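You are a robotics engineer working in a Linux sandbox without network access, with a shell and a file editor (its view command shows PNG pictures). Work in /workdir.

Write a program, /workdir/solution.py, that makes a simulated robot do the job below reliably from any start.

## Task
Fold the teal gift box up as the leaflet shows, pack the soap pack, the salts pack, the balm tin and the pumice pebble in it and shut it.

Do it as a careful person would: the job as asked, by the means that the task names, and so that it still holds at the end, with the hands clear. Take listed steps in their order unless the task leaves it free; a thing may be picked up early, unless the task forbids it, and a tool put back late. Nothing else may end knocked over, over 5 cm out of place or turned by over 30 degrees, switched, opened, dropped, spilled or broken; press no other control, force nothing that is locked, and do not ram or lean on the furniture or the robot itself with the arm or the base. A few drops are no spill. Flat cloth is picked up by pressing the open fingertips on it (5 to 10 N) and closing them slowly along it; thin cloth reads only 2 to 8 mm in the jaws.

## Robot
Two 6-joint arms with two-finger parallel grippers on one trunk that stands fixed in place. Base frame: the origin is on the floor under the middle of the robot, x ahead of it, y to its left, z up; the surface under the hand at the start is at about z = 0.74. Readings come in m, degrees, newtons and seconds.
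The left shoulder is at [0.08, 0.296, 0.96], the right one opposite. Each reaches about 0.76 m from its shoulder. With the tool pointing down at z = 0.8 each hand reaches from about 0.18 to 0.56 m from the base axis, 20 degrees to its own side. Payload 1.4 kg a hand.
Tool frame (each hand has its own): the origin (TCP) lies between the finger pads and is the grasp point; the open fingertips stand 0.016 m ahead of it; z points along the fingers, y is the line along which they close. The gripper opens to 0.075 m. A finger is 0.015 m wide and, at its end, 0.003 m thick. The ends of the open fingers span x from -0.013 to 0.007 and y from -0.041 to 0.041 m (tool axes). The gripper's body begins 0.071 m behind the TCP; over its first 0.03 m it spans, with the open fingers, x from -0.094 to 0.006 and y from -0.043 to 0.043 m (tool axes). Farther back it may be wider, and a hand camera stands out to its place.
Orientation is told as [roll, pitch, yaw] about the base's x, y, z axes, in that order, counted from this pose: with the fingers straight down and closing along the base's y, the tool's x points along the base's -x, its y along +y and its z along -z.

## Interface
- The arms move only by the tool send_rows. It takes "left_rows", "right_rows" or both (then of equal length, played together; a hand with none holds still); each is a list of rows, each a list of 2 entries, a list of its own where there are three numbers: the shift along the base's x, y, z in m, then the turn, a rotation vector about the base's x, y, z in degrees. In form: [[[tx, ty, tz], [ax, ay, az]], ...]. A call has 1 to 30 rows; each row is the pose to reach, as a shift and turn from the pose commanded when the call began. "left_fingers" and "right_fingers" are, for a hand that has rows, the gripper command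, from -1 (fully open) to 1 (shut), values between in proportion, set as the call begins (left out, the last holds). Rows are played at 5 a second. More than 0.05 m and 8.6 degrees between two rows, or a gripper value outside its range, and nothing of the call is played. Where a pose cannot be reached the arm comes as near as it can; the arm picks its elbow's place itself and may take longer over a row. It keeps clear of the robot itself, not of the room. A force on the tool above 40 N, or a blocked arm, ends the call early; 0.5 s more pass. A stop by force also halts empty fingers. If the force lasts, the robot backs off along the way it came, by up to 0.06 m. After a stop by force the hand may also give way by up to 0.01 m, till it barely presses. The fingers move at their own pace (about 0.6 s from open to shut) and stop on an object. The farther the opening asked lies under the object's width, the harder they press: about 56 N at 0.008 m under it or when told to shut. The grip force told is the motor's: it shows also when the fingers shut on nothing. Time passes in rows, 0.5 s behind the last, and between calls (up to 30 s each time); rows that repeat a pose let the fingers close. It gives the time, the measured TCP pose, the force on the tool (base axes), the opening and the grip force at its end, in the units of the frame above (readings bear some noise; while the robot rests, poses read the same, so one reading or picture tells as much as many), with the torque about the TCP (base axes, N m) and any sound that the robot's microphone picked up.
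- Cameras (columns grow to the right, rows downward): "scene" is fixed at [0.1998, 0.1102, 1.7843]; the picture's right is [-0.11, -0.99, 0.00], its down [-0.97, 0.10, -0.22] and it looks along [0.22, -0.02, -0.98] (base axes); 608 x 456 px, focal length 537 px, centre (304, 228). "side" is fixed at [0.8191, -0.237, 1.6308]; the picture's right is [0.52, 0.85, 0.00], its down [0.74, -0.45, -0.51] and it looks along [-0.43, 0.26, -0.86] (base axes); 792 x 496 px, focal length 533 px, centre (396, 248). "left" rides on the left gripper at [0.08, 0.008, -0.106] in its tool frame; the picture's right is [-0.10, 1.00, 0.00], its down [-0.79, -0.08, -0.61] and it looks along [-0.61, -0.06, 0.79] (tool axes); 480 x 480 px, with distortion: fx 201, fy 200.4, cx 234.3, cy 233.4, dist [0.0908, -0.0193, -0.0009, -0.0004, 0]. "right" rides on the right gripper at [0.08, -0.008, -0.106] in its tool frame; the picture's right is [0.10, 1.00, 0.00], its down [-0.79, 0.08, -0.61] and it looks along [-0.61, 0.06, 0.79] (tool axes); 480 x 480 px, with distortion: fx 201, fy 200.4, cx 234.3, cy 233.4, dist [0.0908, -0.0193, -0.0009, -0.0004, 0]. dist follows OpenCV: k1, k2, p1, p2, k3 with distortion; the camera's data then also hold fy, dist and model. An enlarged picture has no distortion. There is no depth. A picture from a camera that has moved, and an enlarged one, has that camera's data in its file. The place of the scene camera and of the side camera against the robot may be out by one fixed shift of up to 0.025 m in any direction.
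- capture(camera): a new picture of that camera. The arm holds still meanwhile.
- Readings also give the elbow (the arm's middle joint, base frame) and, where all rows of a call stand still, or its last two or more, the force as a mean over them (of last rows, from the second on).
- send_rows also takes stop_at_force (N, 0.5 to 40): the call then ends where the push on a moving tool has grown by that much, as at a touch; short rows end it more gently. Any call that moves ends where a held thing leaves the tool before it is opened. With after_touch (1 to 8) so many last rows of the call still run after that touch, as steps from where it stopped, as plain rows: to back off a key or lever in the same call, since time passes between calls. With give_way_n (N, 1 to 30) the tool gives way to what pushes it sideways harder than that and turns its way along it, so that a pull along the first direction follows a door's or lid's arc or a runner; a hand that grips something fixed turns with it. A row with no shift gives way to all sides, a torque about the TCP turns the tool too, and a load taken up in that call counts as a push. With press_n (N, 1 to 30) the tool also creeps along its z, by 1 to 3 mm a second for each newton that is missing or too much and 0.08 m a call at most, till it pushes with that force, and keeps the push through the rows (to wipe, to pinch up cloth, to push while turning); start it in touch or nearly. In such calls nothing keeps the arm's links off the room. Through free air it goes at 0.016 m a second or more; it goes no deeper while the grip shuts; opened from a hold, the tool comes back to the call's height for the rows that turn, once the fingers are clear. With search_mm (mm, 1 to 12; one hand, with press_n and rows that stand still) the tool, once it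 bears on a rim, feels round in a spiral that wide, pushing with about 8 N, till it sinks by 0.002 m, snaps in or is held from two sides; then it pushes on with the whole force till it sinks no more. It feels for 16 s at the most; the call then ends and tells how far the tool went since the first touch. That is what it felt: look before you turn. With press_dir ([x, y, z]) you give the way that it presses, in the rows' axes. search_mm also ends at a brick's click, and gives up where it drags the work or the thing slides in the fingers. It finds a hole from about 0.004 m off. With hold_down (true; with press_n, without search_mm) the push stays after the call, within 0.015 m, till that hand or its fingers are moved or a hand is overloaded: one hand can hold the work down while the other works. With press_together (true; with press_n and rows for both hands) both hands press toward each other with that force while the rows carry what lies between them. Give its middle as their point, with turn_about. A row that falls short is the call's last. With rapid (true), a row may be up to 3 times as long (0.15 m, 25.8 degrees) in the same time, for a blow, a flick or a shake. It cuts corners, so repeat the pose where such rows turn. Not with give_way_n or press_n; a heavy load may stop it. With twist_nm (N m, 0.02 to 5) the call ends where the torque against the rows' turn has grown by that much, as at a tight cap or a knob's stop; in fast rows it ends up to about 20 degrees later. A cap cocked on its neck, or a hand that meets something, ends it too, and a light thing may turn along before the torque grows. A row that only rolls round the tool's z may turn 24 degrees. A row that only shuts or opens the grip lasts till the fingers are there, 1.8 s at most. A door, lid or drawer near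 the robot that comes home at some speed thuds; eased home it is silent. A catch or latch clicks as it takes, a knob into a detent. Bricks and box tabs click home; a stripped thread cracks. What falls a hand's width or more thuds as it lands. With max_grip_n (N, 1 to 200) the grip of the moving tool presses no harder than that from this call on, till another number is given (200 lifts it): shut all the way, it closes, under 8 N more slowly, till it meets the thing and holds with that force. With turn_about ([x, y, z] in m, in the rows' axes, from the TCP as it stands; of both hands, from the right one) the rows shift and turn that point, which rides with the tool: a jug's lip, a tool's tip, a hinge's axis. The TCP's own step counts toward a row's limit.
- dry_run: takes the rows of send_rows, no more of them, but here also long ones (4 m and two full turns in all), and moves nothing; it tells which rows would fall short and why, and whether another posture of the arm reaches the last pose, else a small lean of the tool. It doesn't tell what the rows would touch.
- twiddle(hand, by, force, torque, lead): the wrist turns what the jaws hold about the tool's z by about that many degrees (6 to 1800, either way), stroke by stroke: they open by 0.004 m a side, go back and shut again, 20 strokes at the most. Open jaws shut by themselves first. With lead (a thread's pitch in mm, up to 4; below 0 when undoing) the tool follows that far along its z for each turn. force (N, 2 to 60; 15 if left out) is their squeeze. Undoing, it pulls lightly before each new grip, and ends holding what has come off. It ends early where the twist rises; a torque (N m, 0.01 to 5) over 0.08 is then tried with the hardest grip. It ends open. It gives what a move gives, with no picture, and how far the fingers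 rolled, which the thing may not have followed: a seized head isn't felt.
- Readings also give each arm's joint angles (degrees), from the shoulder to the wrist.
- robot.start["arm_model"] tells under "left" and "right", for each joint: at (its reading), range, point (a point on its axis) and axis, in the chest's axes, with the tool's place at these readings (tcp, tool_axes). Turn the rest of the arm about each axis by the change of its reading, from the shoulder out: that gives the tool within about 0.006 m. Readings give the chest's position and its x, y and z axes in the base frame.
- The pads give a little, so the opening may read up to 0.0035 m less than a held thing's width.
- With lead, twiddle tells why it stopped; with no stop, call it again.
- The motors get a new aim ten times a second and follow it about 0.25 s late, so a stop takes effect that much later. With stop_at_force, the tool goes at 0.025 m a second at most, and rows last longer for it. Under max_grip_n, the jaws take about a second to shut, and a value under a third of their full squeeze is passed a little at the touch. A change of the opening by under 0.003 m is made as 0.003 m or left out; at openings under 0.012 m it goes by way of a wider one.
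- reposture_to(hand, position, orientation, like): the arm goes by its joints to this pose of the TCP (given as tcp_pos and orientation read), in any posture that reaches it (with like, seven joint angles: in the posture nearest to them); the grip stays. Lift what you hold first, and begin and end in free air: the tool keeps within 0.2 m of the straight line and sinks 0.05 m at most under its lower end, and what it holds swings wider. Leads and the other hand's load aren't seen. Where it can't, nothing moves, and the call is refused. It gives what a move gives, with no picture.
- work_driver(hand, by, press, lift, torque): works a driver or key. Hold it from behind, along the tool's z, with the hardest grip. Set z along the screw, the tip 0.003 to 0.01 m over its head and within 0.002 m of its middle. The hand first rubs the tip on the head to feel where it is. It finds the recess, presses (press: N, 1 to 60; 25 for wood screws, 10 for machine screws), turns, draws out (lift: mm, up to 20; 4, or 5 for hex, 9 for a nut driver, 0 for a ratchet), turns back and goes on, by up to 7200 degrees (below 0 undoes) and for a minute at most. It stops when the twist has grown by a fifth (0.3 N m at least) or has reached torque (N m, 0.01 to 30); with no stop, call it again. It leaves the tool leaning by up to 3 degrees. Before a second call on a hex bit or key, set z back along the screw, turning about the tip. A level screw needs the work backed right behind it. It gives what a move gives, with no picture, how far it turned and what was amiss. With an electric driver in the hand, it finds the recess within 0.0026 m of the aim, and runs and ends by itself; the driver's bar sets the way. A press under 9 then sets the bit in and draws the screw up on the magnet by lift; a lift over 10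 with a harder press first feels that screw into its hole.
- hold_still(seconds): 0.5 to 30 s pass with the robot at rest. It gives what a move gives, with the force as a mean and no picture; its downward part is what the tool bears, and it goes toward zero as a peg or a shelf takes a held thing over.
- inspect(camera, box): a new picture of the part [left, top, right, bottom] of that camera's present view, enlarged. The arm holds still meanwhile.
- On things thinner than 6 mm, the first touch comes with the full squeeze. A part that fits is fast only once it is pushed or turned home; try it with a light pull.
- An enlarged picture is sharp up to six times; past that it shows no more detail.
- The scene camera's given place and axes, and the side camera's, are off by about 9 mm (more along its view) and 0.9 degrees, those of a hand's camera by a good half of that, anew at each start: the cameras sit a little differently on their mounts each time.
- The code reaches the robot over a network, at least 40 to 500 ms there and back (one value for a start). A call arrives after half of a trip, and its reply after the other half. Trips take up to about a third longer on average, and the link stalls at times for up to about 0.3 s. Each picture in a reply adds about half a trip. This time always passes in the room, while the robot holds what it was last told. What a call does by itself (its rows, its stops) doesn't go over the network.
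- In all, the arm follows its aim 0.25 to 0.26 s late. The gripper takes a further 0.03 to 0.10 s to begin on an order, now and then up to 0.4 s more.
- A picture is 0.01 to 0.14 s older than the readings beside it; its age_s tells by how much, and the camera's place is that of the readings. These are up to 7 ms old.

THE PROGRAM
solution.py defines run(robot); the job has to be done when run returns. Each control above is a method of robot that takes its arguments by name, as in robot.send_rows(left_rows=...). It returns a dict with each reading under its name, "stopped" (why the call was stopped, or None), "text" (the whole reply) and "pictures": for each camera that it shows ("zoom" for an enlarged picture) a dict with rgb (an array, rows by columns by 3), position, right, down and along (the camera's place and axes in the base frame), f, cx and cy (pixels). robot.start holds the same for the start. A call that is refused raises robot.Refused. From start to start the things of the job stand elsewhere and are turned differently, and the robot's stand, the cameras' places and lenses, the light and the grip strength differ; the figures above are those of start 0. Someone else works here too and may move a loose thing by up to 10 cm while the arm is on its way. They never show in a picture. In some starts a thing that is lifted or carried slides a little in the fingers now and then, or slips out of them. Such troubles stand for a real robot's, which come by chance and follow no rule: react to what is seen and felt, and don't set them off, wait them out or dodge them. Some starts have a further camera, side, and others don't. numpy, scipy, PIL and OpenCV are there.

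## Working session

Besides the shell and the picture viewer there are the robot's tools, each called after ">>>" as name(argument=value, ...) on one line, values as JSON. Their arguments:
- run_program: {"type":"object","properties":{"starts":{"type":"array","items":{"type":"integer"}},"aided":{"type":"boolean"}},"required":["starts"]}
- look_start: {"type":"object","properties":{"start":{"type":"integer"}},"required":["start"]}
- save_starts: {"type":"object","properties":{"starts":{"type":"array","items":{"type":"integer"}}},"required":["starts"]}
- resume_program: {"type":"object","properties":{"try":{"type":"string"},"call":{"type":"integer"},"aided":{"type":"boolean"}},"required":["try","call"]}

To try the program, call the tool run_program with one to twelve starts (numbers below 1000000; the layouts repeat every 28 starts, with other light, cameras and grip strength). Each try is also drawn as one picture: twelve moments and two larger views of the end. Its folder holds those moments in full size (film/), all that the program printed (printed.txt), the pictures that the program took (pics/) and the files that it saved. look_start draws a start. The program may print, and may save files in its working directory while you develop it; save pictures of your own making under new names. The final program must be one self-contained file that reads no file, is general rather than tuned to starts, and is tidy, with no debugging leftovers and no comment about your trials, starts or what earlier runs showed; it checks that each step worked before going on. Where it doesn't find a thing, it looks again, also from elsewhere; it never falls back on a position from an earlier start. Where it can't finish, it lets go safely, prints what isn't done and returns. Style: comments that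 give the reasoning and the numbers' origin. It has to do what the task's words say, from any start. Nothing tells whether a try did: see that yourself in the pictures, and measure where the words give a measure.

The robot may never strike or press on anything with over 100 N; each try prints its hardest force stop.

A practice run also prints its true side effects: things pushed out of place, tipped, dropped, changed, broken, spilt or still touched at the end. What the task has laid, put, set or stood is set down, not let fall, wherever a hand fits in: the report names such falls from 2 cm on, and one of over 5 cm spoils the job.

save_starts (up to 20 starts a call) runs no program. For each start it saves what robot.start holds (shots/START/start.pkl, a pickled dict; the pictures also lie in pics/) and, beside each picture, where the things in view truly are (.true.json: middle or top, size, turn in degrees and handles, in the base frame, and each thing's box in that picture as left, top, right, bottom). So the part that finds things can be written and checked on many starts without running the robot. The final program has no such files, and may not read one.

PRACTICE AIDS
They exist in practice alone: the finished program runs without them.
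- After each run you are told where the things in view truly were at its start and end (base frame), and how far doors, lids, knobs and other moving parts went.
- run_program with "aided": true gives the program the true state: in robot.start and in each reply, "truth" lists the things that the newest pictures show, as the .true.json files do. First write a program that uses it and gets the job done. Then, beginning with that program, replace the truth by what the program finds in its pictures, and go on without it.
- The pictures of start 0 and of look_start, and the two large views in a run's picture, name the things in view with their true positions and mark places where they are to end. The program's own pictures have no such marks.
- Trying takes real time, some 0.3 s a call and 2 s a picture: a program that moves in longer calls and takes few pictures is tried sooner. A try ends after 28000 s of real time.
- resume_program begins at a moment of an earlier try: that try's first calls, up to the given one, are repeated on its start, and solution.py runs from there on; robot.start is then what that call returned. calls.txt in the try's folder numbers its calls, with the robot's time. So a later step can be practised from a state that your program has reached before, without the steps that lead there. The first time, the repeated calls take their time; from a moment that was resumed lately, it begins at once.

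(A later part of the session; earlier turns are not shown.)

```bash
cd /workdir && ls && wc -l src/*.py dev/*.py && cat b.sh ff.sh q.sh s.sh p.sh && cat dev/main.py dev/dbg.py
```

```text
__pycache__
b.sh
b1.sh
bak
dev
ds.pkl
f.sh
ff.sh
geo.py
last.sh
mont.py
o.sh
p.sh
pics
q.sh
runs
s.sh
shots
solution.py
src
start0
summ.py
   308 src/p1.py
   568 src/p2.py
  1166 src/p3.py
    11 dev/a1.py
     7 dev/a2.py
    16 dev/a3.py
    32 dev/a4.py
    19 dev/a5.py
    11 dev/a6.py
    11 dev/a7.py
    20 dev/a8.py
    23 dev/a9.py
    22 dev/body.py
    24 dev/c1.py
    24 dev/c2.py
    25 dev/c3.py
    17 dev/c4.py
    15 dev/c5.py
    69 dev/dbg.py
    12 dev/dl.py
    42 dev/ds.py
    23 dev/e1.py
    16 dev/e2.py
    20 dev/e3.py
    33 dev/e4.py
    27 dev/e5.py
    22 dev/e6.py
    17 dev/e7.py
    11 dev/e8.py
     5 dev/e9.py
    41 dev/f.py
    13 dev/fb.py
    35 dev/flat.py
    18 dev/fr.py
    10 dev/fr2.py
    13 dev/fr3.py
    14 dev/fs.py
     8 dev/ft.py
    10 dev/g1.py
    16 dev/g2.py
    10 dev/g3.py
    11 dev/i1.py
    18 dev/i2.py
    22 dev/i3.py
     9 dev/i4.py
    35 dev/kin.py
    12 dev/l1.py
    16 dev/l2.py
    60 dev/lib0.py
   101 dev/lib1.py
    31 dev/lib2.py
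    23 dev/m1.py
    10 dev/m2.py
    16 dev/m3.py
    15 dev/m4.py
    16 dev/m5.py
    21 dev/m6.py
     3 dev/m7.py
     4 dev/main.py
     5 dev/o.py
    11 dev/off.py
    20 dev/r1.py
    18 dev/r2.py
    13 dev/r3.py
     9 dev/r4.py
     7 dev/rep.py
    60 dev/s1.py
    42 dev/s2.py
    12 dev/st.py
    16 dev/st2.py
    16 dev/strokes.py
    10 dev/t1.py
    20 dev/t2.py
    10 dev/t3.py
    40 dev/things.py
     5 dev/tr.py
    27 dev/v1.py
    18 dev/v2.py
    12 dev/w1.py
    20 dev/w2.py
  3618 total
cd /workdir; cat src/p[0-9].py dev/dbg.py dev/${M:-main}.py > solution.py; echo "LAST=\"${L:-z}\"" >> solution.py
if [ -n "$1" ]; then echo "STATE='$(base64 -w0 runs/$1/mark_$2.pkl)'" >> solution.py; grep "MARK $2 " runs/$1/out.txt; fi
python3 -m py_compile solution.py
cd /workdir; export OPENBLAS_NUM_THREADS=1; (python3 dev/f.py $(seq 0 ${1:-1} 13) > /tmp/f1 2>&1 & python3 dev/f.py $(seq 14 ${1:-1} 27) > /tmp/f2 2>&1; wait); cat /tmp/f1 /tmp/f2 | tr -s ' ' | tr -d "'" | cut -c1-170 > /tmp/f; grep -E '^[0-9]+ ' /tmp/f; grep -vE '^[0-9]+ ' /tmp/f | sed 's/slack.*//' | sort | uniq -c | sort -rn | head -20
# q.sh rundir frommark tomark : log part without crease angles
sed -n "/MARK $2/,/MARK ${3:-zz}/p" /workdir/runs/$1/out.txt | sed -E 's/ [a-zA-Z]+[-?0-9]+\/-?[0-9]+//g; s/ F\[[^]]*\]//; s/\[ +/[/g' | tr -s ' ' | cut -c1-130
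# short summary of the last batch
cd /workdir/runs; n=${1:-$(ls | sort -V | tail -1 | cut -c1-3)}; for d in ${n}_*; do echo "== $d: $(grep MARK $d/out.txt | awk '{printf "%s%s/%s ",$2,$3,$4}')"; grep -E 'GIVEUP|Error|LOST|STUCK|NO grasp|looked|rolled|>>' $d/out.txt | grep -v lost | sed -E "s, [a-zA-Z]+\?/[-0-9]+,,g" | tr -s ' ' | cut -c1-130 | tail -${2:-14}; done
# p.sh rundir from-call to-call
awk -v a=$2 -v b=$3 '{n=($1==">>")?$2:($1=="MARK"?$3:$1); if (n+0>0) c=n+0; if (c>=a && c<=b) print}' /workdir/runs/$1/out.txt | sed -E "s, [a-zA-Z]+\?/[-0-9]+,,g" | tr -s ' ' | grep -Ev "${4:-XXXX}" | cut -c1-${W:-150}
def main(j):
    for k,(w,f) in zip('abcdefghjklm',j.steps()):
        if getattr(j,'done','')<k<=LAST: f(); j.done=k; mark(k)
LAST='z'
VERBOSE=False
np.set_printoptions(precision=1,suppress=True,linewidth=200)
def truebox(r):
    T={t['name']:t for t in r.get('truth') or []}; b=T.get('teal gift box')
    an={k[14:].replace('left','far').replace('right','near').replace('lid wing','wing'):t['now'] for k,t in T.items() if 'now' in t}
    return (vec(b['centre'][0]*1000,b['centre'][1]*1000,b['yaw']%360-180) if b else None),an
def overlay(v,box):
    im=v.rgb.astype('u1').copy(); im[v.free==0]=im[v.free==0]*[1,.8,.8]+[0,0,30]
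    for p in v.edges(box)[2]: cv2.circle(im,tuple(p.round().astype(int).tolist()),1,(255,0,0),-1)
    return im[...,::-1]
import sys,builtins,pickle,base64,traceback,os
G={'out':None,'n':0,'last':None,'an':{},'tb':None,'T':{}}
def log(*a):
    if G['out'] is None: G['out']=open('out.txt','w')
    builtins.print(*a,file=G['out'],flush=True)
AB={n:''.join(w[0] for w in n.split()) for n in CREASES}; AB['far wing']='fW'; AB['near wing']='nW'
def angs(box=None):
    box=box or G['job'].box
    return ' '.join('%s%s/%.0f'%(AB[n],'%.0f'%G['an'][n] if n in G['an'] else '?',box[n]) for n in CREASES if (abs(G['an'].get(n,0))>2 or abs(box[n])>3) and G.setdefault('pr',{}).get(n)!=(k:=(round(G["an"].get(n,0)/(1 if n in("wall top","inner wall") else 3)),round(box[n]/3))) and not G['pr'].update({n:k}))
def note(s,on=True):
    if on and G['last']: log(G['n'],s,angs())
def tip(f,tag):
    a=f.arm; P=a.pose; b=f.box; y=P.R[:,1]@b.axes; y*=np.sign(y@f.out); I=b.from_base(P.p)-y*a.width/2-f.crease-[0,0,1.5]
    note('%s w%.0f g%.0f t%.0f I(%.0f %.0f)%s'%(tag,a.width,G['last'][a.name+'_gripper_force'],np.degrees(np.arcsin(y[2])),I@f.out,I[2],' B%s'%berr() if tag=='free' else ''))
def where(a,tag):
    b=G['job'].box; note('%s %s p%s e%s w%.1f g%.0f F%s B%s'%(tag,a.name[0],b.from_base(a.pose.p).round().astype(int),((a.pose.p-a.goal.p)@b.axes).round().astype(int),a.width,G['last'][a.name+'_gripper_force'],(vec(*G['last'][a.name+'_contact_force'])@b.axes).round().astype(int),None if G['tb'] is None else (G['tb']-b.numbers[:3]).round().astype(int)))
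def keep(vs,job): cv2.imwrite('v%03d.jpg'%G['n'],np.hstack([cv2.resize(o:=overlay(v,job.box),(o.shape[1]*480//o.shape[0],480),interpolation=cv2.INTER_AREA) for v in vs]))
def berr(): return None if G['tb'] is None else (G['tb']-G['job'].box.numbers[:3]).round().astype(int)
def seen(f): note('things '+' '.join('%s%s'%(n[:2],(np.r_[t.place[:2]-vec(*G['T'][n]['centre'][:2])*1000,(t.yaw-G['T'][n]['yaw']+90)%180-90] if n in G['T'] else np.r_[t.place[:2],t.yaw]).round().astype(int)) for n,t in f.items()))
def snap(p=(0,0,25),size=400,cam=None):
    cams=G['cams']; cam=cam or ('side' if 'side' in cams else 'scene'); c=cams[cam]; d=G['job'].box.to_base(vec(*p))/1000-c['position']; z=d@c['along']
    u=d@c['right']/z*c['f']+c['cx']; v=d@c['down']/z*c['f']+c['cy']; k=size/2000/z*c['f']
    try: cv2.imwrite('s%03d.jpg'%G['n'],G['spy'].inspect(camera=cam,box=[int(b) for b in (max(0,u-k),max(0,v-k*.7),min(2*c['cx'],u+k),min(2*c['cy'],v+k*.7))])['pictures']['zoom']['rgb'][...,::-1])
    except Exception as e: log('snap',e)
def track_log(tracks):
    with open('track.txt','a') as f:
        for a in tracks: builtins.print([x.name for x in traceback.extract_stack() if x.name not in('go','move','play','track_log')][-1],G['n'],a.side,abs(a.load).sum(),*np.r_[a.aim,a.command-a.aim,a.joints-a.aim,a.sense].round(2),file=f)
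class Spy:
    def __init__(s,r): s._r=r; s.start=r.start; s.Refused=r.Refused
    def __getattr__(s,k):
        if k.startswith('_'): raise AttributeError(k)
        def g(**kw):
            G['n']+=1; r=getattr(s._r,k)(**kw)
            if r.get('truth'):
                tb,an=truebox(r); G['an']=an; G['tb']=tb; G['T'].update({t['name']:t for t in r['truth']})
            if k=='send_rows':
                G['last']=r
                for l in r['text'].split('\n'):
                    if not l.startswith(('left_','right_','chest','clock','truth','stops so')) and 'joints allow' not in l: log('  >>',G['n'],l.replace('(the readings are from after the stop)','').replace('; the commanded pose is now the measured one','').replace('approached as far as the arm can','').replace('the force on the tool passed its limit at','').replace('stopped in ','').replace(' hand)',')').replace('the held thing left the tool','lost').replace('the arm would meet','').replace('the arm was ','')[:110])
            return r
        return g
def mark(name):
    j=G['job']; S=j.sight
    d=dict(n=G['n'],cams=G['cams'],state=S.state,cov=S.cov,mounts=S.mounts,tm=S.told_mounts,bent=S.bent,arms=[{k:v for k,v in a.__dict__.items() if k not in('offset','shift','pin')} for a in j.arms],job={k:v for k,v in j.__dict__.items() if k not in('motion','left','right','arms','sight','box')},last={k:v for k,v in G['last'].items() if k not in('truth','text','pictures')})
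    d['job']['things']={n:tuple(t) for n,t in j.things.items()}
    pickle.dump(d,open(f'mark_{name}.pkl','wb')); log('MARK',name,G['n'],'T%.0f'%G['last']['clock'],j.box.numbers[:3].round())
def restore(d,spy):
    spy.start=dict(d['last'],pictures={k:dict(c,rgb=np.zeros(c['shape'],'u1')) for k,c in d['cams'].items()}); j=G['job']=Job(spy); S=j.sight
    S.state[:]=d['state']; S.cov=d['cov']; S.mounts=d['mounts']; S.told_mounts=d.get('tm'); S.bent=d.get('bent',set()); j.__dict__.update(d['job']); G.update(n=d['n'],cams=d['cams'],last=d['last'])
    j.things={n:Sighting(*t) for n,t in j.things.items()}
    for a,x in zip(j.arms,d['arms']): a.__dict__.update(x)
    return j
def run(robot):
    spy=G['spy']=Spy(robot)
    if 'STATE' in globals(): j=restore(pickle.loads(base64.b64decode(STATE)),spy)
    else:
        j=G['job']=Job(spy); G['last']=robot.start; G['cams']={n:dict({k:v for k,v in c.items() if k!='rgb'},shape=c['rgb'].shape) for n,c in robot.start['pictures'].items()}
    try: main(j)
    except Exception: log(traceback.format_exc()[-500:] if sys.exc_info()[0]!=GiveUp else 'GIVEUP %s'%sys.exc_info()[1])
```

```bash
cd /workdir && sed -n 1,420p src/p3.py
```

```text
# ----------------------------------------------------------------------------------------------- the job

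# Where the things go in the box, clear of the lid's wings and flap and with room for the fingers between the rows.
SPOTS = {"soap pack": (43, 33), "pumice pebble": (-43, 33), "salts pack": (41, -36), "balm tin": (-43, -36)}
GENTLE = 12.0  # a squeeze that carries ten times a thing's weight and spares the cartons


def shapes(name, angles):
    return [{name: angle} for angle in angles]


def raised(pose, by, pace=0.7):
    return Pose(pose.p + EZ * by, pose.R, pace=pace)


def pressing(pose, newtons):
    return pose._replace(load=vec(0, 0, -newtons, 0, 0, 0))


def landing(pose):
    """Waypoints down to a pose that presses. The tips touch first and take the load next, for joints that are
    wound up in the air would swing them aside."""
    return raised(pose, 12, 0.35), raised(pose, -6, 0.13), pressing(pose, -0.6 * pose.load[2]), pose


def eased(way):
    """Rows along a way of joint angles that slow down towards its end, so that the arm doesn't swing past it."""
    left = np.r_[0, np.cumsum(np.abs(np.diff(way[::-1], axis=0)).max(1))]  # degrees that remain, from the end back
    rows = sorted({*left[left > 14], *(each for each in (0, 0.3, 0.8, 1.7, 3.2, 5.7, 9.5, 14) if each < left[-1] + 1e-6)})
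    return np.column_stack([np.interp(rows[::-1], left, joint) for joint in np.transpose(way[::-1])])


class Flap:
    """One hand's poses at a flap, in the plane across its crease.

    The jaws straddle the flap: the inner fingertip is on the box's side of the crease, the outer pad at the free
    edge. `rock` leans the hand towards the box; `lean` tilts it along the crease, which only helps the reach.
    """

    INSIDE = 20.0  # where the inner tip comes down; closing draws it about 8 mm towards the crease
    STEEP = 24.0  # from this angle on, the closing jaws turn a flap upright

    def __init__(self, box, name, arm, along, facing, lean):
        self.box, self.name, self.arm, self.lean = box, name, arm, lean * facing
        panel = PANELS[name]
        self.out = panel.out
        self.crease = panel.crease + panel.axis * along
        self.length = panel.length
        self.wide = panel.length + self.INSIDE + 7  # the opening with which the jaws come down
        self.facing, self.sense = panel.axis * facing, facing
        self.tilt, self.twist = 0.0, 0.0
        self.dip, self.last = 0.0, 40.0  # how far the hand may rock either way
        self.steep = self.STEEP
        self.level = -4.7  # the rock at which both fingertips bear, one on the card and one on the table

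    @property
    def angle(self):
        return self.box[self.name]

    def ray(self, angle):
        return self.out * cos(angle) + EZ * sin(angle)

    def vary(self, tilt):
        """Lean a little more or less, and turn the pad so that its lower corner meets the edge first."""
        self.tilt = tilt * self.sense
        self.twist = np.clip((self.lean * self.sense + tilt) / 6, -1, 1)

    def axes(self, rock):
        x = self.facing - self.ray(rock) * sin(self.twist)
        return turn(self.ray(rock) * (self.lean + self.tilt)) @ tool_axes(self.ray(rock - 90), x)

    def straddle(self, rock, width, press=0.0, inside=0.0, above=0.0, pace=0.7, pull=0.0):
        """The inner tip `inside` the crease, pressing, and pulling towards the box."""
        tip = self.crease - self.out * inside + EZ * (above + CARD / 2)
        jaw, corner = self.ray(rock) * width, self.ray(rock + 90) * 5 * abs(sin(self.lean))
        return self.box.pose(tip + jaw / 2 + corner, self.axes(rock), -EZ * press - self.out * pull, tip, pace=pace)

    def inner_tip(self):
        pose = self.arm.pose
        across = pose.R[:, 1] @ self.box.axes
        return self.box.from_base(pose.p) - across * np.sign(across @ self.out) * self.arm.width / 2

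    def by_faces(self, angle, press=0.0, torque=0.0, pace=0.7, box=None):
        """The flap at this angle, with its outer 22 mm between the pads."""
        box = (box or self.box.pressed()).copy({self.name: angle})
        pose = box.on(self.name, self.crease + self.out * (self.length - 22), self.axes(-90))
        return pose._replace(load=np.r_[-EZ * press, box.axes @ cross(self.out, EZ) * torque], pace=pace)


class Front:
    """The hands' poses for rolling the front. Places are in the box frame, and pushes go along its y."""

    BRACE = 27.0  # the right hand's opening as a brace, which brings its upper tip 18 mm above the floor

    def __init__(self, box):
        self.box = box
        self.flap = Flap(box, "inner wall", None, -30, -1, 0)
        self.leaning = Flap(box, "inner wall", None, -30, -1, 29)  # lets the left wrist rock outward

    def lifted(self, angle, push=0.0):
        """The left hand holds the inner wall by its faces, with the front wall at this angle."""
        pose = self.flap.by_faces(90 - 0.35 * angle, box=self.box.copy({"front wall": angle}), pace=0.4)
        return pose._replace(load=np.r_[self.box.axes @ self.flap.ray(angle + 90) * push, 0, 0, 0])

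    def thumb(self, y, z, width, rock=0.0, push=0.0, press=0.0):
        """The left hand straddles the front; the place is that of its outer tip."""
        tip = vec(-55, y, z)
        middle = tip - self.flap.ray(rock) * width / 2
        return self.box.pose(middle, self.leaning.axes(rock), vec(0, -push, -press), tip, pace=0.4)

    def brace(self, x, y, z, width=BRACE, push=0.0, press=0.0):
        """The right hand, leaning away from the left one; the place is that of its lower tip."""
        axes = turn(EX * 42) @ tool_axes(vec(-0.07 if width else 0.15, 0, -1), heading(205))
        tip = vec(x, y, z)
        return self.box.pose(tip + axes[:, 1] * width / 2, axes, vec(0, push, -press), tip, pace=0.3)

    def ridge(self, y, z, press=0.0):
        """The left hand's closed fingertips, straight down: only along the fingers can a hand press hard."""
        return self.box.pose(vec(-55, y, z), tool_axes(-EZ, -EY), -EZ * press)


class Lid:
    """The hands' poses at the lid. The right hand pushes it shut with closed fingers."""

    SLANT = 35.0

    def __init__(self, box):
        self.box = box

    def axes(self, rock, lean=0.0):
        return self.box.axes @ turn(EX * rock) @ turn(EY * -lean) @ tool_axes(-EZ, -EX)

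    def point(self, wall, lid, along):
        """On the lid's outside, so far from its crease."""
        return self.box.copy({"back wall": wall, "lid": lid}).on("lid", vec(0, -139.5 - along, -1), DOWN).p

    def ramp(self, wall, reach=25.0):
        """The lid's end lies on the back of the leaning fingers, so far from their tips."""
        axes = self.axes(np.interp(wall, (20, 90), (55, 42)))
        return Pose(self.point(wall, 0, 174) + axes @ vec(0, -8, reach), axes, pace=0.45)

    def touch(self, wall, lid, along, press=0.0):
        """The fingertips on the lid; they stand more upright as it comes down."""
        return pressing(Pose(self.point(wall, lid, along), self.axes(42 - lid / 5), pace=0.25), press)

    def wing(self, wall, angle, width=CARD, depth=20.0):
        """The far wing's end on the lower pad, so deep in the jaws. The fingers lean as far as the wrist lets them,
        so they lie along the lid only when it stands at SLANT."""
        end, slanted = (self.box.copy({"back wall": each, "lid": 0, "far wing": angle})
                        .on("far wing", vec(119, -297, 0), tool_axes(EY, -EX)) for each in (wall, self.SLANT))
        return Pose(end.p + slanted.R @ vec(0, width / 2, depth), slanted.R, pace=0.4)

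    def under(self, x, y, above=0.0, width=0.0):
        """The lower fingertip halfway between the table and the end of the open lid, which floats a little."""
        height = np.clip((self.point(self.box["back wall"], self.box["lid"], 165)[2] - TABLE) / 2, 6, 20)
        axes = self.axes(90 - self.SLANT)
        return Pose(self.box.to_base(vec(x, y, height + above)) + axes[:, 1] * width / 2, axes, pace=0.2)

    def wall(self, above):
        """The left hand holds the front wall."""
        return self.box.pose(vec(0, 88, 30 + above), tool_axes(-EZ, -EX), pace=0.3)

    def horn(self, rock, press=0.0, back=0.0):
        """The left hand's closed fingers lie over the front wall like a shoehorn, or so far back from there."""
        axes = self.axes(-rock, 12)
        return pressing(Pose(self.box.to_base(vec(0, 77, 49)) - axes[:, 2] * back, axes, pace=0.3), press)


class Job:
    HOME = vec(405, 50, -6)  # the box's x, y and yaw at which the arms reach all its parts best

    def __init__(self, robot):
        self.motion = Motion(robot)
        self.left, self.right = self.arms = self.motion.arms
        self.sight = Sight(robot, self.arms)
        self.box = self.sight.box
        self.edge, self.back = None, None  # x of the table's near edge, and of the end of the free space
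        self.things = {}  # the things that the last look showed
        self.expected = {}  # where each thing was last seen or put
        self.laid = set()  # those that were felt to come down on the box's floor

    # ------------------------------------------------------------------------------------ getting about

    def go(self, arm, *poses, **options):
        other = self.motion.other(arm)
        if other.pin and not other.load.any():  # a stop takes the pressure off both arms
            self.motion.move({other: [other.pin]})
        return self.motion.move({arm: poses}, **options)

    def sink(self, arm, *poses, **options):
        """Come down slowly to the last pose, in free air, and learn the arm's error for the rest of the way."""
        self.go(arm, *poses[:-1], poses[-1]._replace(pace=0.22), wait=1, **options)
        arm.trim(0.9)

    def clamp(self, arm, pose):
        """Shut the jaws in a pose, and tell whether they hold one card. On one that yields, they take their time."""
        for squeeze in (50, 200, 45, 200):
            if self.go(arm, pose, width=0, squeeze=squeeze, wait=3) and arm.squeeze > 33:
                break
            where(arm, "weak %d" % squeeze)  #D
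        return 1 < arm.width < 4

    def dwell(self):
        """A crease that is held folded for a while keeps 58 % of its angle, instead of 52 %."""
        self.motion.robot.hold_still(seconds=18)

    def rest_pose(self, arm):
        return Pose(vec(270, 480 * arm.side, 940), turn(EZ * 40 * arm.side) @ DOWN)

    def route(self, arm, goal, width):
        """Joint angles that lead up, across and down to a pose, by the lowest way that is clear."""
        start = arm.goal
        others, card = self.motion.other(arm).present_balls(), self.box.balls()
        rest = arm.solve(self.rest_pose(arm))

        def column(pose, height):
            """Straight up from a pose, drawing in towards the shoulder where the arm is too short for that."""
            qs = []
            for z in np.linspace(pose.p[2], max(pose.p[2], height), 2 + int(max(height - pose.p[2], 0) / 40)):
                q = arm.solve(Pose(vec(*pose.p[:2], z), pose.R))
                qs.append(np.clip(q, arm.LOW + arm.offset, arm.HIGH + arm.offset))
            return qs if pose.p[2] < height else qs[:1]

        def across(a, b):
            rows = self.motion.rows_between(arm.chain(a)[0], arm.chain(b)[0])
            return list(np.linspace(a, b, 2 + int(max(rows / 0.8, np.abs(b - a).max() / 7))))[1:]

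        best = None
        for detour, height in itertools.product((False, True), (75, 120, 180, 260)):
            up, down = column(start, TABLE + height), column(goal, TABLE + height)[::-1]
            middle = across(up[-1], rest) + across(rest, down[0]) if detour else across(up[-1], down[0])
            room = 99
            for q in middle[:-1]:
                balls = arm.balls(q, width)
                room = min(room, arm.clearance(q, width, others) + 8, gap(balls, card),
                           (balls[:, 2] - balls[:, 3]).min() - TABLE - THING_HEIGHT)
            if best is None or room > best[0] + 3:
                best = room, up[1:] + middle + down[1:]
            if room > 15:
                break
        note("route %s %.0f" % (arm.name, best[0]), best[0] < 10)  #D
        return best[1]

    def travel(self, arm, goal, width=OPEN):
        for _ in range(3):
            qs = eased([arm.aim + arm.offset, *self.route(arm, raised(goal, 9), max(width or 0, arm.width)), arm.solve(goal)])
            if self.motion.play({arm: [(q, np.zeros(6)) for q in qs]}, width, wait=1):
                return
        raise GiveUp(f"the {arm.name} arm does not get to where it is needed")

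    def release(self, arm):
        """Stop pressing and let go of the card, in that order: a hand that opened under load would hit the table."""
        arm.pin = None
        if arm.load.any():
            self.go(arm, raised(arm.goal, 0), raised(arm.goal, 3, 0.1))
        if 1 < arm.width < 14:
            self.go(arm, raised(arm.pose, 0), width=40, wait=2)

    def park(self, *arms):
        for arm in arms:
            if norm(arm.goal.p - self.rest_pose(arm).p) > 40:
                self.release(arm)
                self.travel(arm, self.rest_pose(arm), None)

    def stand_clear(self):
        for arm in self.arms:
            self.release(arm)
        self.park(*sorted(self.arms, key=lambda arm: -arm.pose.p[2]))

    def obstacles(self, box, but=()):
        """The things on the table and the raised panels, but for those that hang on some creases, as balls."""
        balls = [box.balls([name for name in PANELS if not set(lineage(name)) & set(but)])]
        for name in set(self.things) - set(but):
            thing = self.things[name]
            grid = np.array(list(itertools.product((-1, 0, 1), (-1, 1), (0,)))) * (vec(*THINGS[name], 0) / 2 - 10)
            balls.append(np.column_stack([grid @ turn(EZ * thing.yaw).T + thing.place + EZ * 9, np.full(6, 13)]))
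        return np.vstack(balls)

    def room(self, arm, pose, width, obstacles, others=None):
        """What is to spare in a pose: joint travel, and room to the robot, the table and the obstacles."""
        spare = arm.comfort([pose], width, others)
        if spare < 0:
            return spare
        hand, wrist = hand_balls(pose, width), arm.balls(arm.solve(pose), width)[11:16]
        return min(spare, (hand[:, 2] - hand[:, 3])[HAND_ABOVE_TIPS].min() - TABLE - 5, gap(hand, obstacles) - 2,
                   (wrist[:, 2] - wrist[:, 3]).min() - TABLE - 10, gap(wrist, obstacles))

    # ------------------------------------------------------------------------------------------ looking

    def look(self, arm, slid=0.3, moved=()):
        """Look at the box with a hand's camera and the scene camera. If it isn't as expected, look again with
        the arms out of the way, and give False: the hands are then no longer where they were."""
        views = [self.sight.take("scene", self.box.outlines())] + ([self.sight.take(arm.name)] if arm else [])
        good = self.sight.update(views, slid, moved)
        keep(views, self)  #D
        if not good:
            note("LOST %.2f" % self.sight.matched)  #D
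            self.stand_clear()
            self.sight.search(self.sight.take("scene"), np.arange(-60, 61, 6))
            others = [shapes(name, range(0, 125, 5)) for name in CREASES if name in self.sight.bent]
            views = [self.sight.take("scene", self.box.outlines())]
            if not self.sight.update(views, 30, [*moved, *others]):
                keep(views, self)  #D
                raise GiveUp("the box is not seen in the shape it should have")
        return good

    def approach(self, arm, aim, width=OPEN):
        """Bring a hand to the pose that `aim` works out from the box's place, and measure that place from there."""
        for _ in range(3):
            before = self.box.origin
            self.travel(arm, aim(), width)
            if self.look(arm, 2) and norm(self.box.origin - before) < 12:
                arm.trim()
                return
        raise GiveUp("the box is not seen from the hand")

    def sightings(self, view, middle, reach):
        """What may be the things in a part of a picture, on the table and not far beyond the arms' reach."""
        return [(name, thing) for name, thing in Overhead(view, middle, reach).sightings()
                if thing.place[0] > self.edge and min(norm(thing.place - arm.base) for arm in self.arms) < 720]

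    def survey(self):
        """Find the things, in the box or out of it, in enlarged pictures of the table's two ends and its middle."""
        self.stand_clear()
        self.look(None, 2)
        sightings, reach = [], vec(300, 270)
        for middle in vec((480, 400), (480, 0), (480, -400)):
            corners = [vec(*middle + reach * signs, TABLE) for signs in itertools.product((-1, 1), repeat=2)]
            sightings += self.sightings(self.sight.take("scene", np.array(corners)), middle, reach)
        self.things = likeliest(sightings, self.expected)
        self.expected.update({name: thing.place for name, thing in self.things.items()})
        seen(self.things); note(" ".join("%s:%.0f" % (n[:2], self.margin(n, t)) for n, t in self.things.items()))  #D

    def find_blank(self):
        self.stand_clear()
        for yaw in (0, 180, 0, 180):  # its silhouette is much the same either way round, but its edges are not
            scene = self.sight.take("scene")
            self.box.numbers[:3] = 450, 80 * cos(yaw), yaw
            self.sight.search(scene, np.arange(-90, 91, 6))
            if self.sight.update([scene], 30):
                break
        else:
            raise GiveUp("the flat blank is not in view")
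        for x, y, z, yaw in ((400, 240, 940, 0), (330, 170, 930, -75), (400, 290, 880, -95)):
            self.motion.move({arm: [Pose(vec(x, y * arm.side, z), turn(EZ * yaw * arm.side) @ DOWN, pace=0.9)]
                              for arm in self.arms}, width=OPEN)
            for arm in self.arms:
                view = self.sight.take(arm.name)
                self.sight.find_mount(view)
                self.sight.update([view])
        self.sight.place(scene)
        self.edge = self.sight.table_edge(scene) or 150.0
        self.back = self.box.origin[0] + 215  # the leaflet stands behind the blank, just clear of its corners
        note("edge %s B%s" % (self.edge, berr()))  #D

    # ----------------------------------------------------------------------------------- moving the box

    def way_to(self, place):
        return [self.box.pressed(each) for each in np.linspace(self.box.numbers[:3], place, 4)]

    def berth(self, box):
        """How far the card keeps from the things on the table."""
        hull = cv2.convexHull(box.outlines()[:, :2].astype(np.float32))
        return min((-cv2.pointPolygonTest(hull, thing.place[:2].tolist(), True) - THINGS[name][0] / 2
                    for name, thing in self.things.items() if thing.place[2] == TABLE), default=99)

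    def places(self):
        """Places to work at, the best first: near home, and reached without shoving a thing."""
        def cost(place):
            way = self.way_to(place)[1:]
            shove, over = -min(0, *map(self.berth, way)), max(way[-1].outlines()[:, 0].max() - self.back, 0)
            return norm((place - self.HOME) * (1, 0.4, 1.5)) + 2 * shove + 50 * over

        grid = itertools.product(range(378, 495, 14), range(-20, 160, 35), (-20, -13, -6, 0, 7, 14))
        return sorted((place for place in grid if place[0] > self.edge + 65), key=cost)

    def suit(self, plan, good, what):
        """Get a plan whose merit is good, carrying the box to where there is one. `plan` gives (merit, plan)."""
        def merit(place, to_beat):
            worth = good
            for error in ((0, 0, 0), (4, 5, -1.3), (-4, -5, 1.3), (4, 0, 1.3), (-4, 0, -1.3)):  # it won't end just there
                if worth > to_beat:
                    worth = min(worth, plan(self.box.copy(place=vec(*place) + error))[0])
            return worth

        tried = []
        for short in (0, 4, 7, 10, 10):
            worth, best = plan(self.box)
            if worth >= good - short:
                return best
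            merits = {}
            for place in self.places():
                if place not in tried and good not in merits.values():
                    merits[place] = merit(place, max(merits.values(), default=-np.inf))
            tried.append(max(merits, key=merits.get))
            self.carry(vec(*tried[-1]))
        raise GiveUp(f"no arm can work at the {what}")

    def carry(self, place):
        """Slide the box by a flap of its lid: unlike the others, these hinder nothing if they are creased early."""
        flaps = (self.plan_flap(name, self.box, self.way_to(place))[1] for name in ("lid flap", "far wing", "near wing"))
        flap = next(filter(None, flaps), None)
        if flap is None:
            raise GiveUp("the box is out of reach")
        self.park(self.motion.other(flap.arm))
        self.seize(flap)
        aim, rest = self.box.numbers[:3].copy(), max(flap.angle, 50)
        for _ in range(3):
            miss = place - self.box.numbers[:3]
            if (np.abs(miss) < (3, 10, 1.3)).all():
                break
            self.go(flap.arm, *[flap.by_faces(90, pace=0.35, box=self.box.pressed(aim + miss * part))
                                for part in (0.25, 0.5, 0.75, 1)], wait=1)
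            aim += miss  # the soft arm trails under the box's friction
            self.box.numbers[:3] = place
            there = self.look(None, 10, [shapes(flap.name, [88])])
            note("carried %s to %s B%s" % (self.box.numbers[:3], np.round(place), berr()))  #D
            if not there:
                return
```

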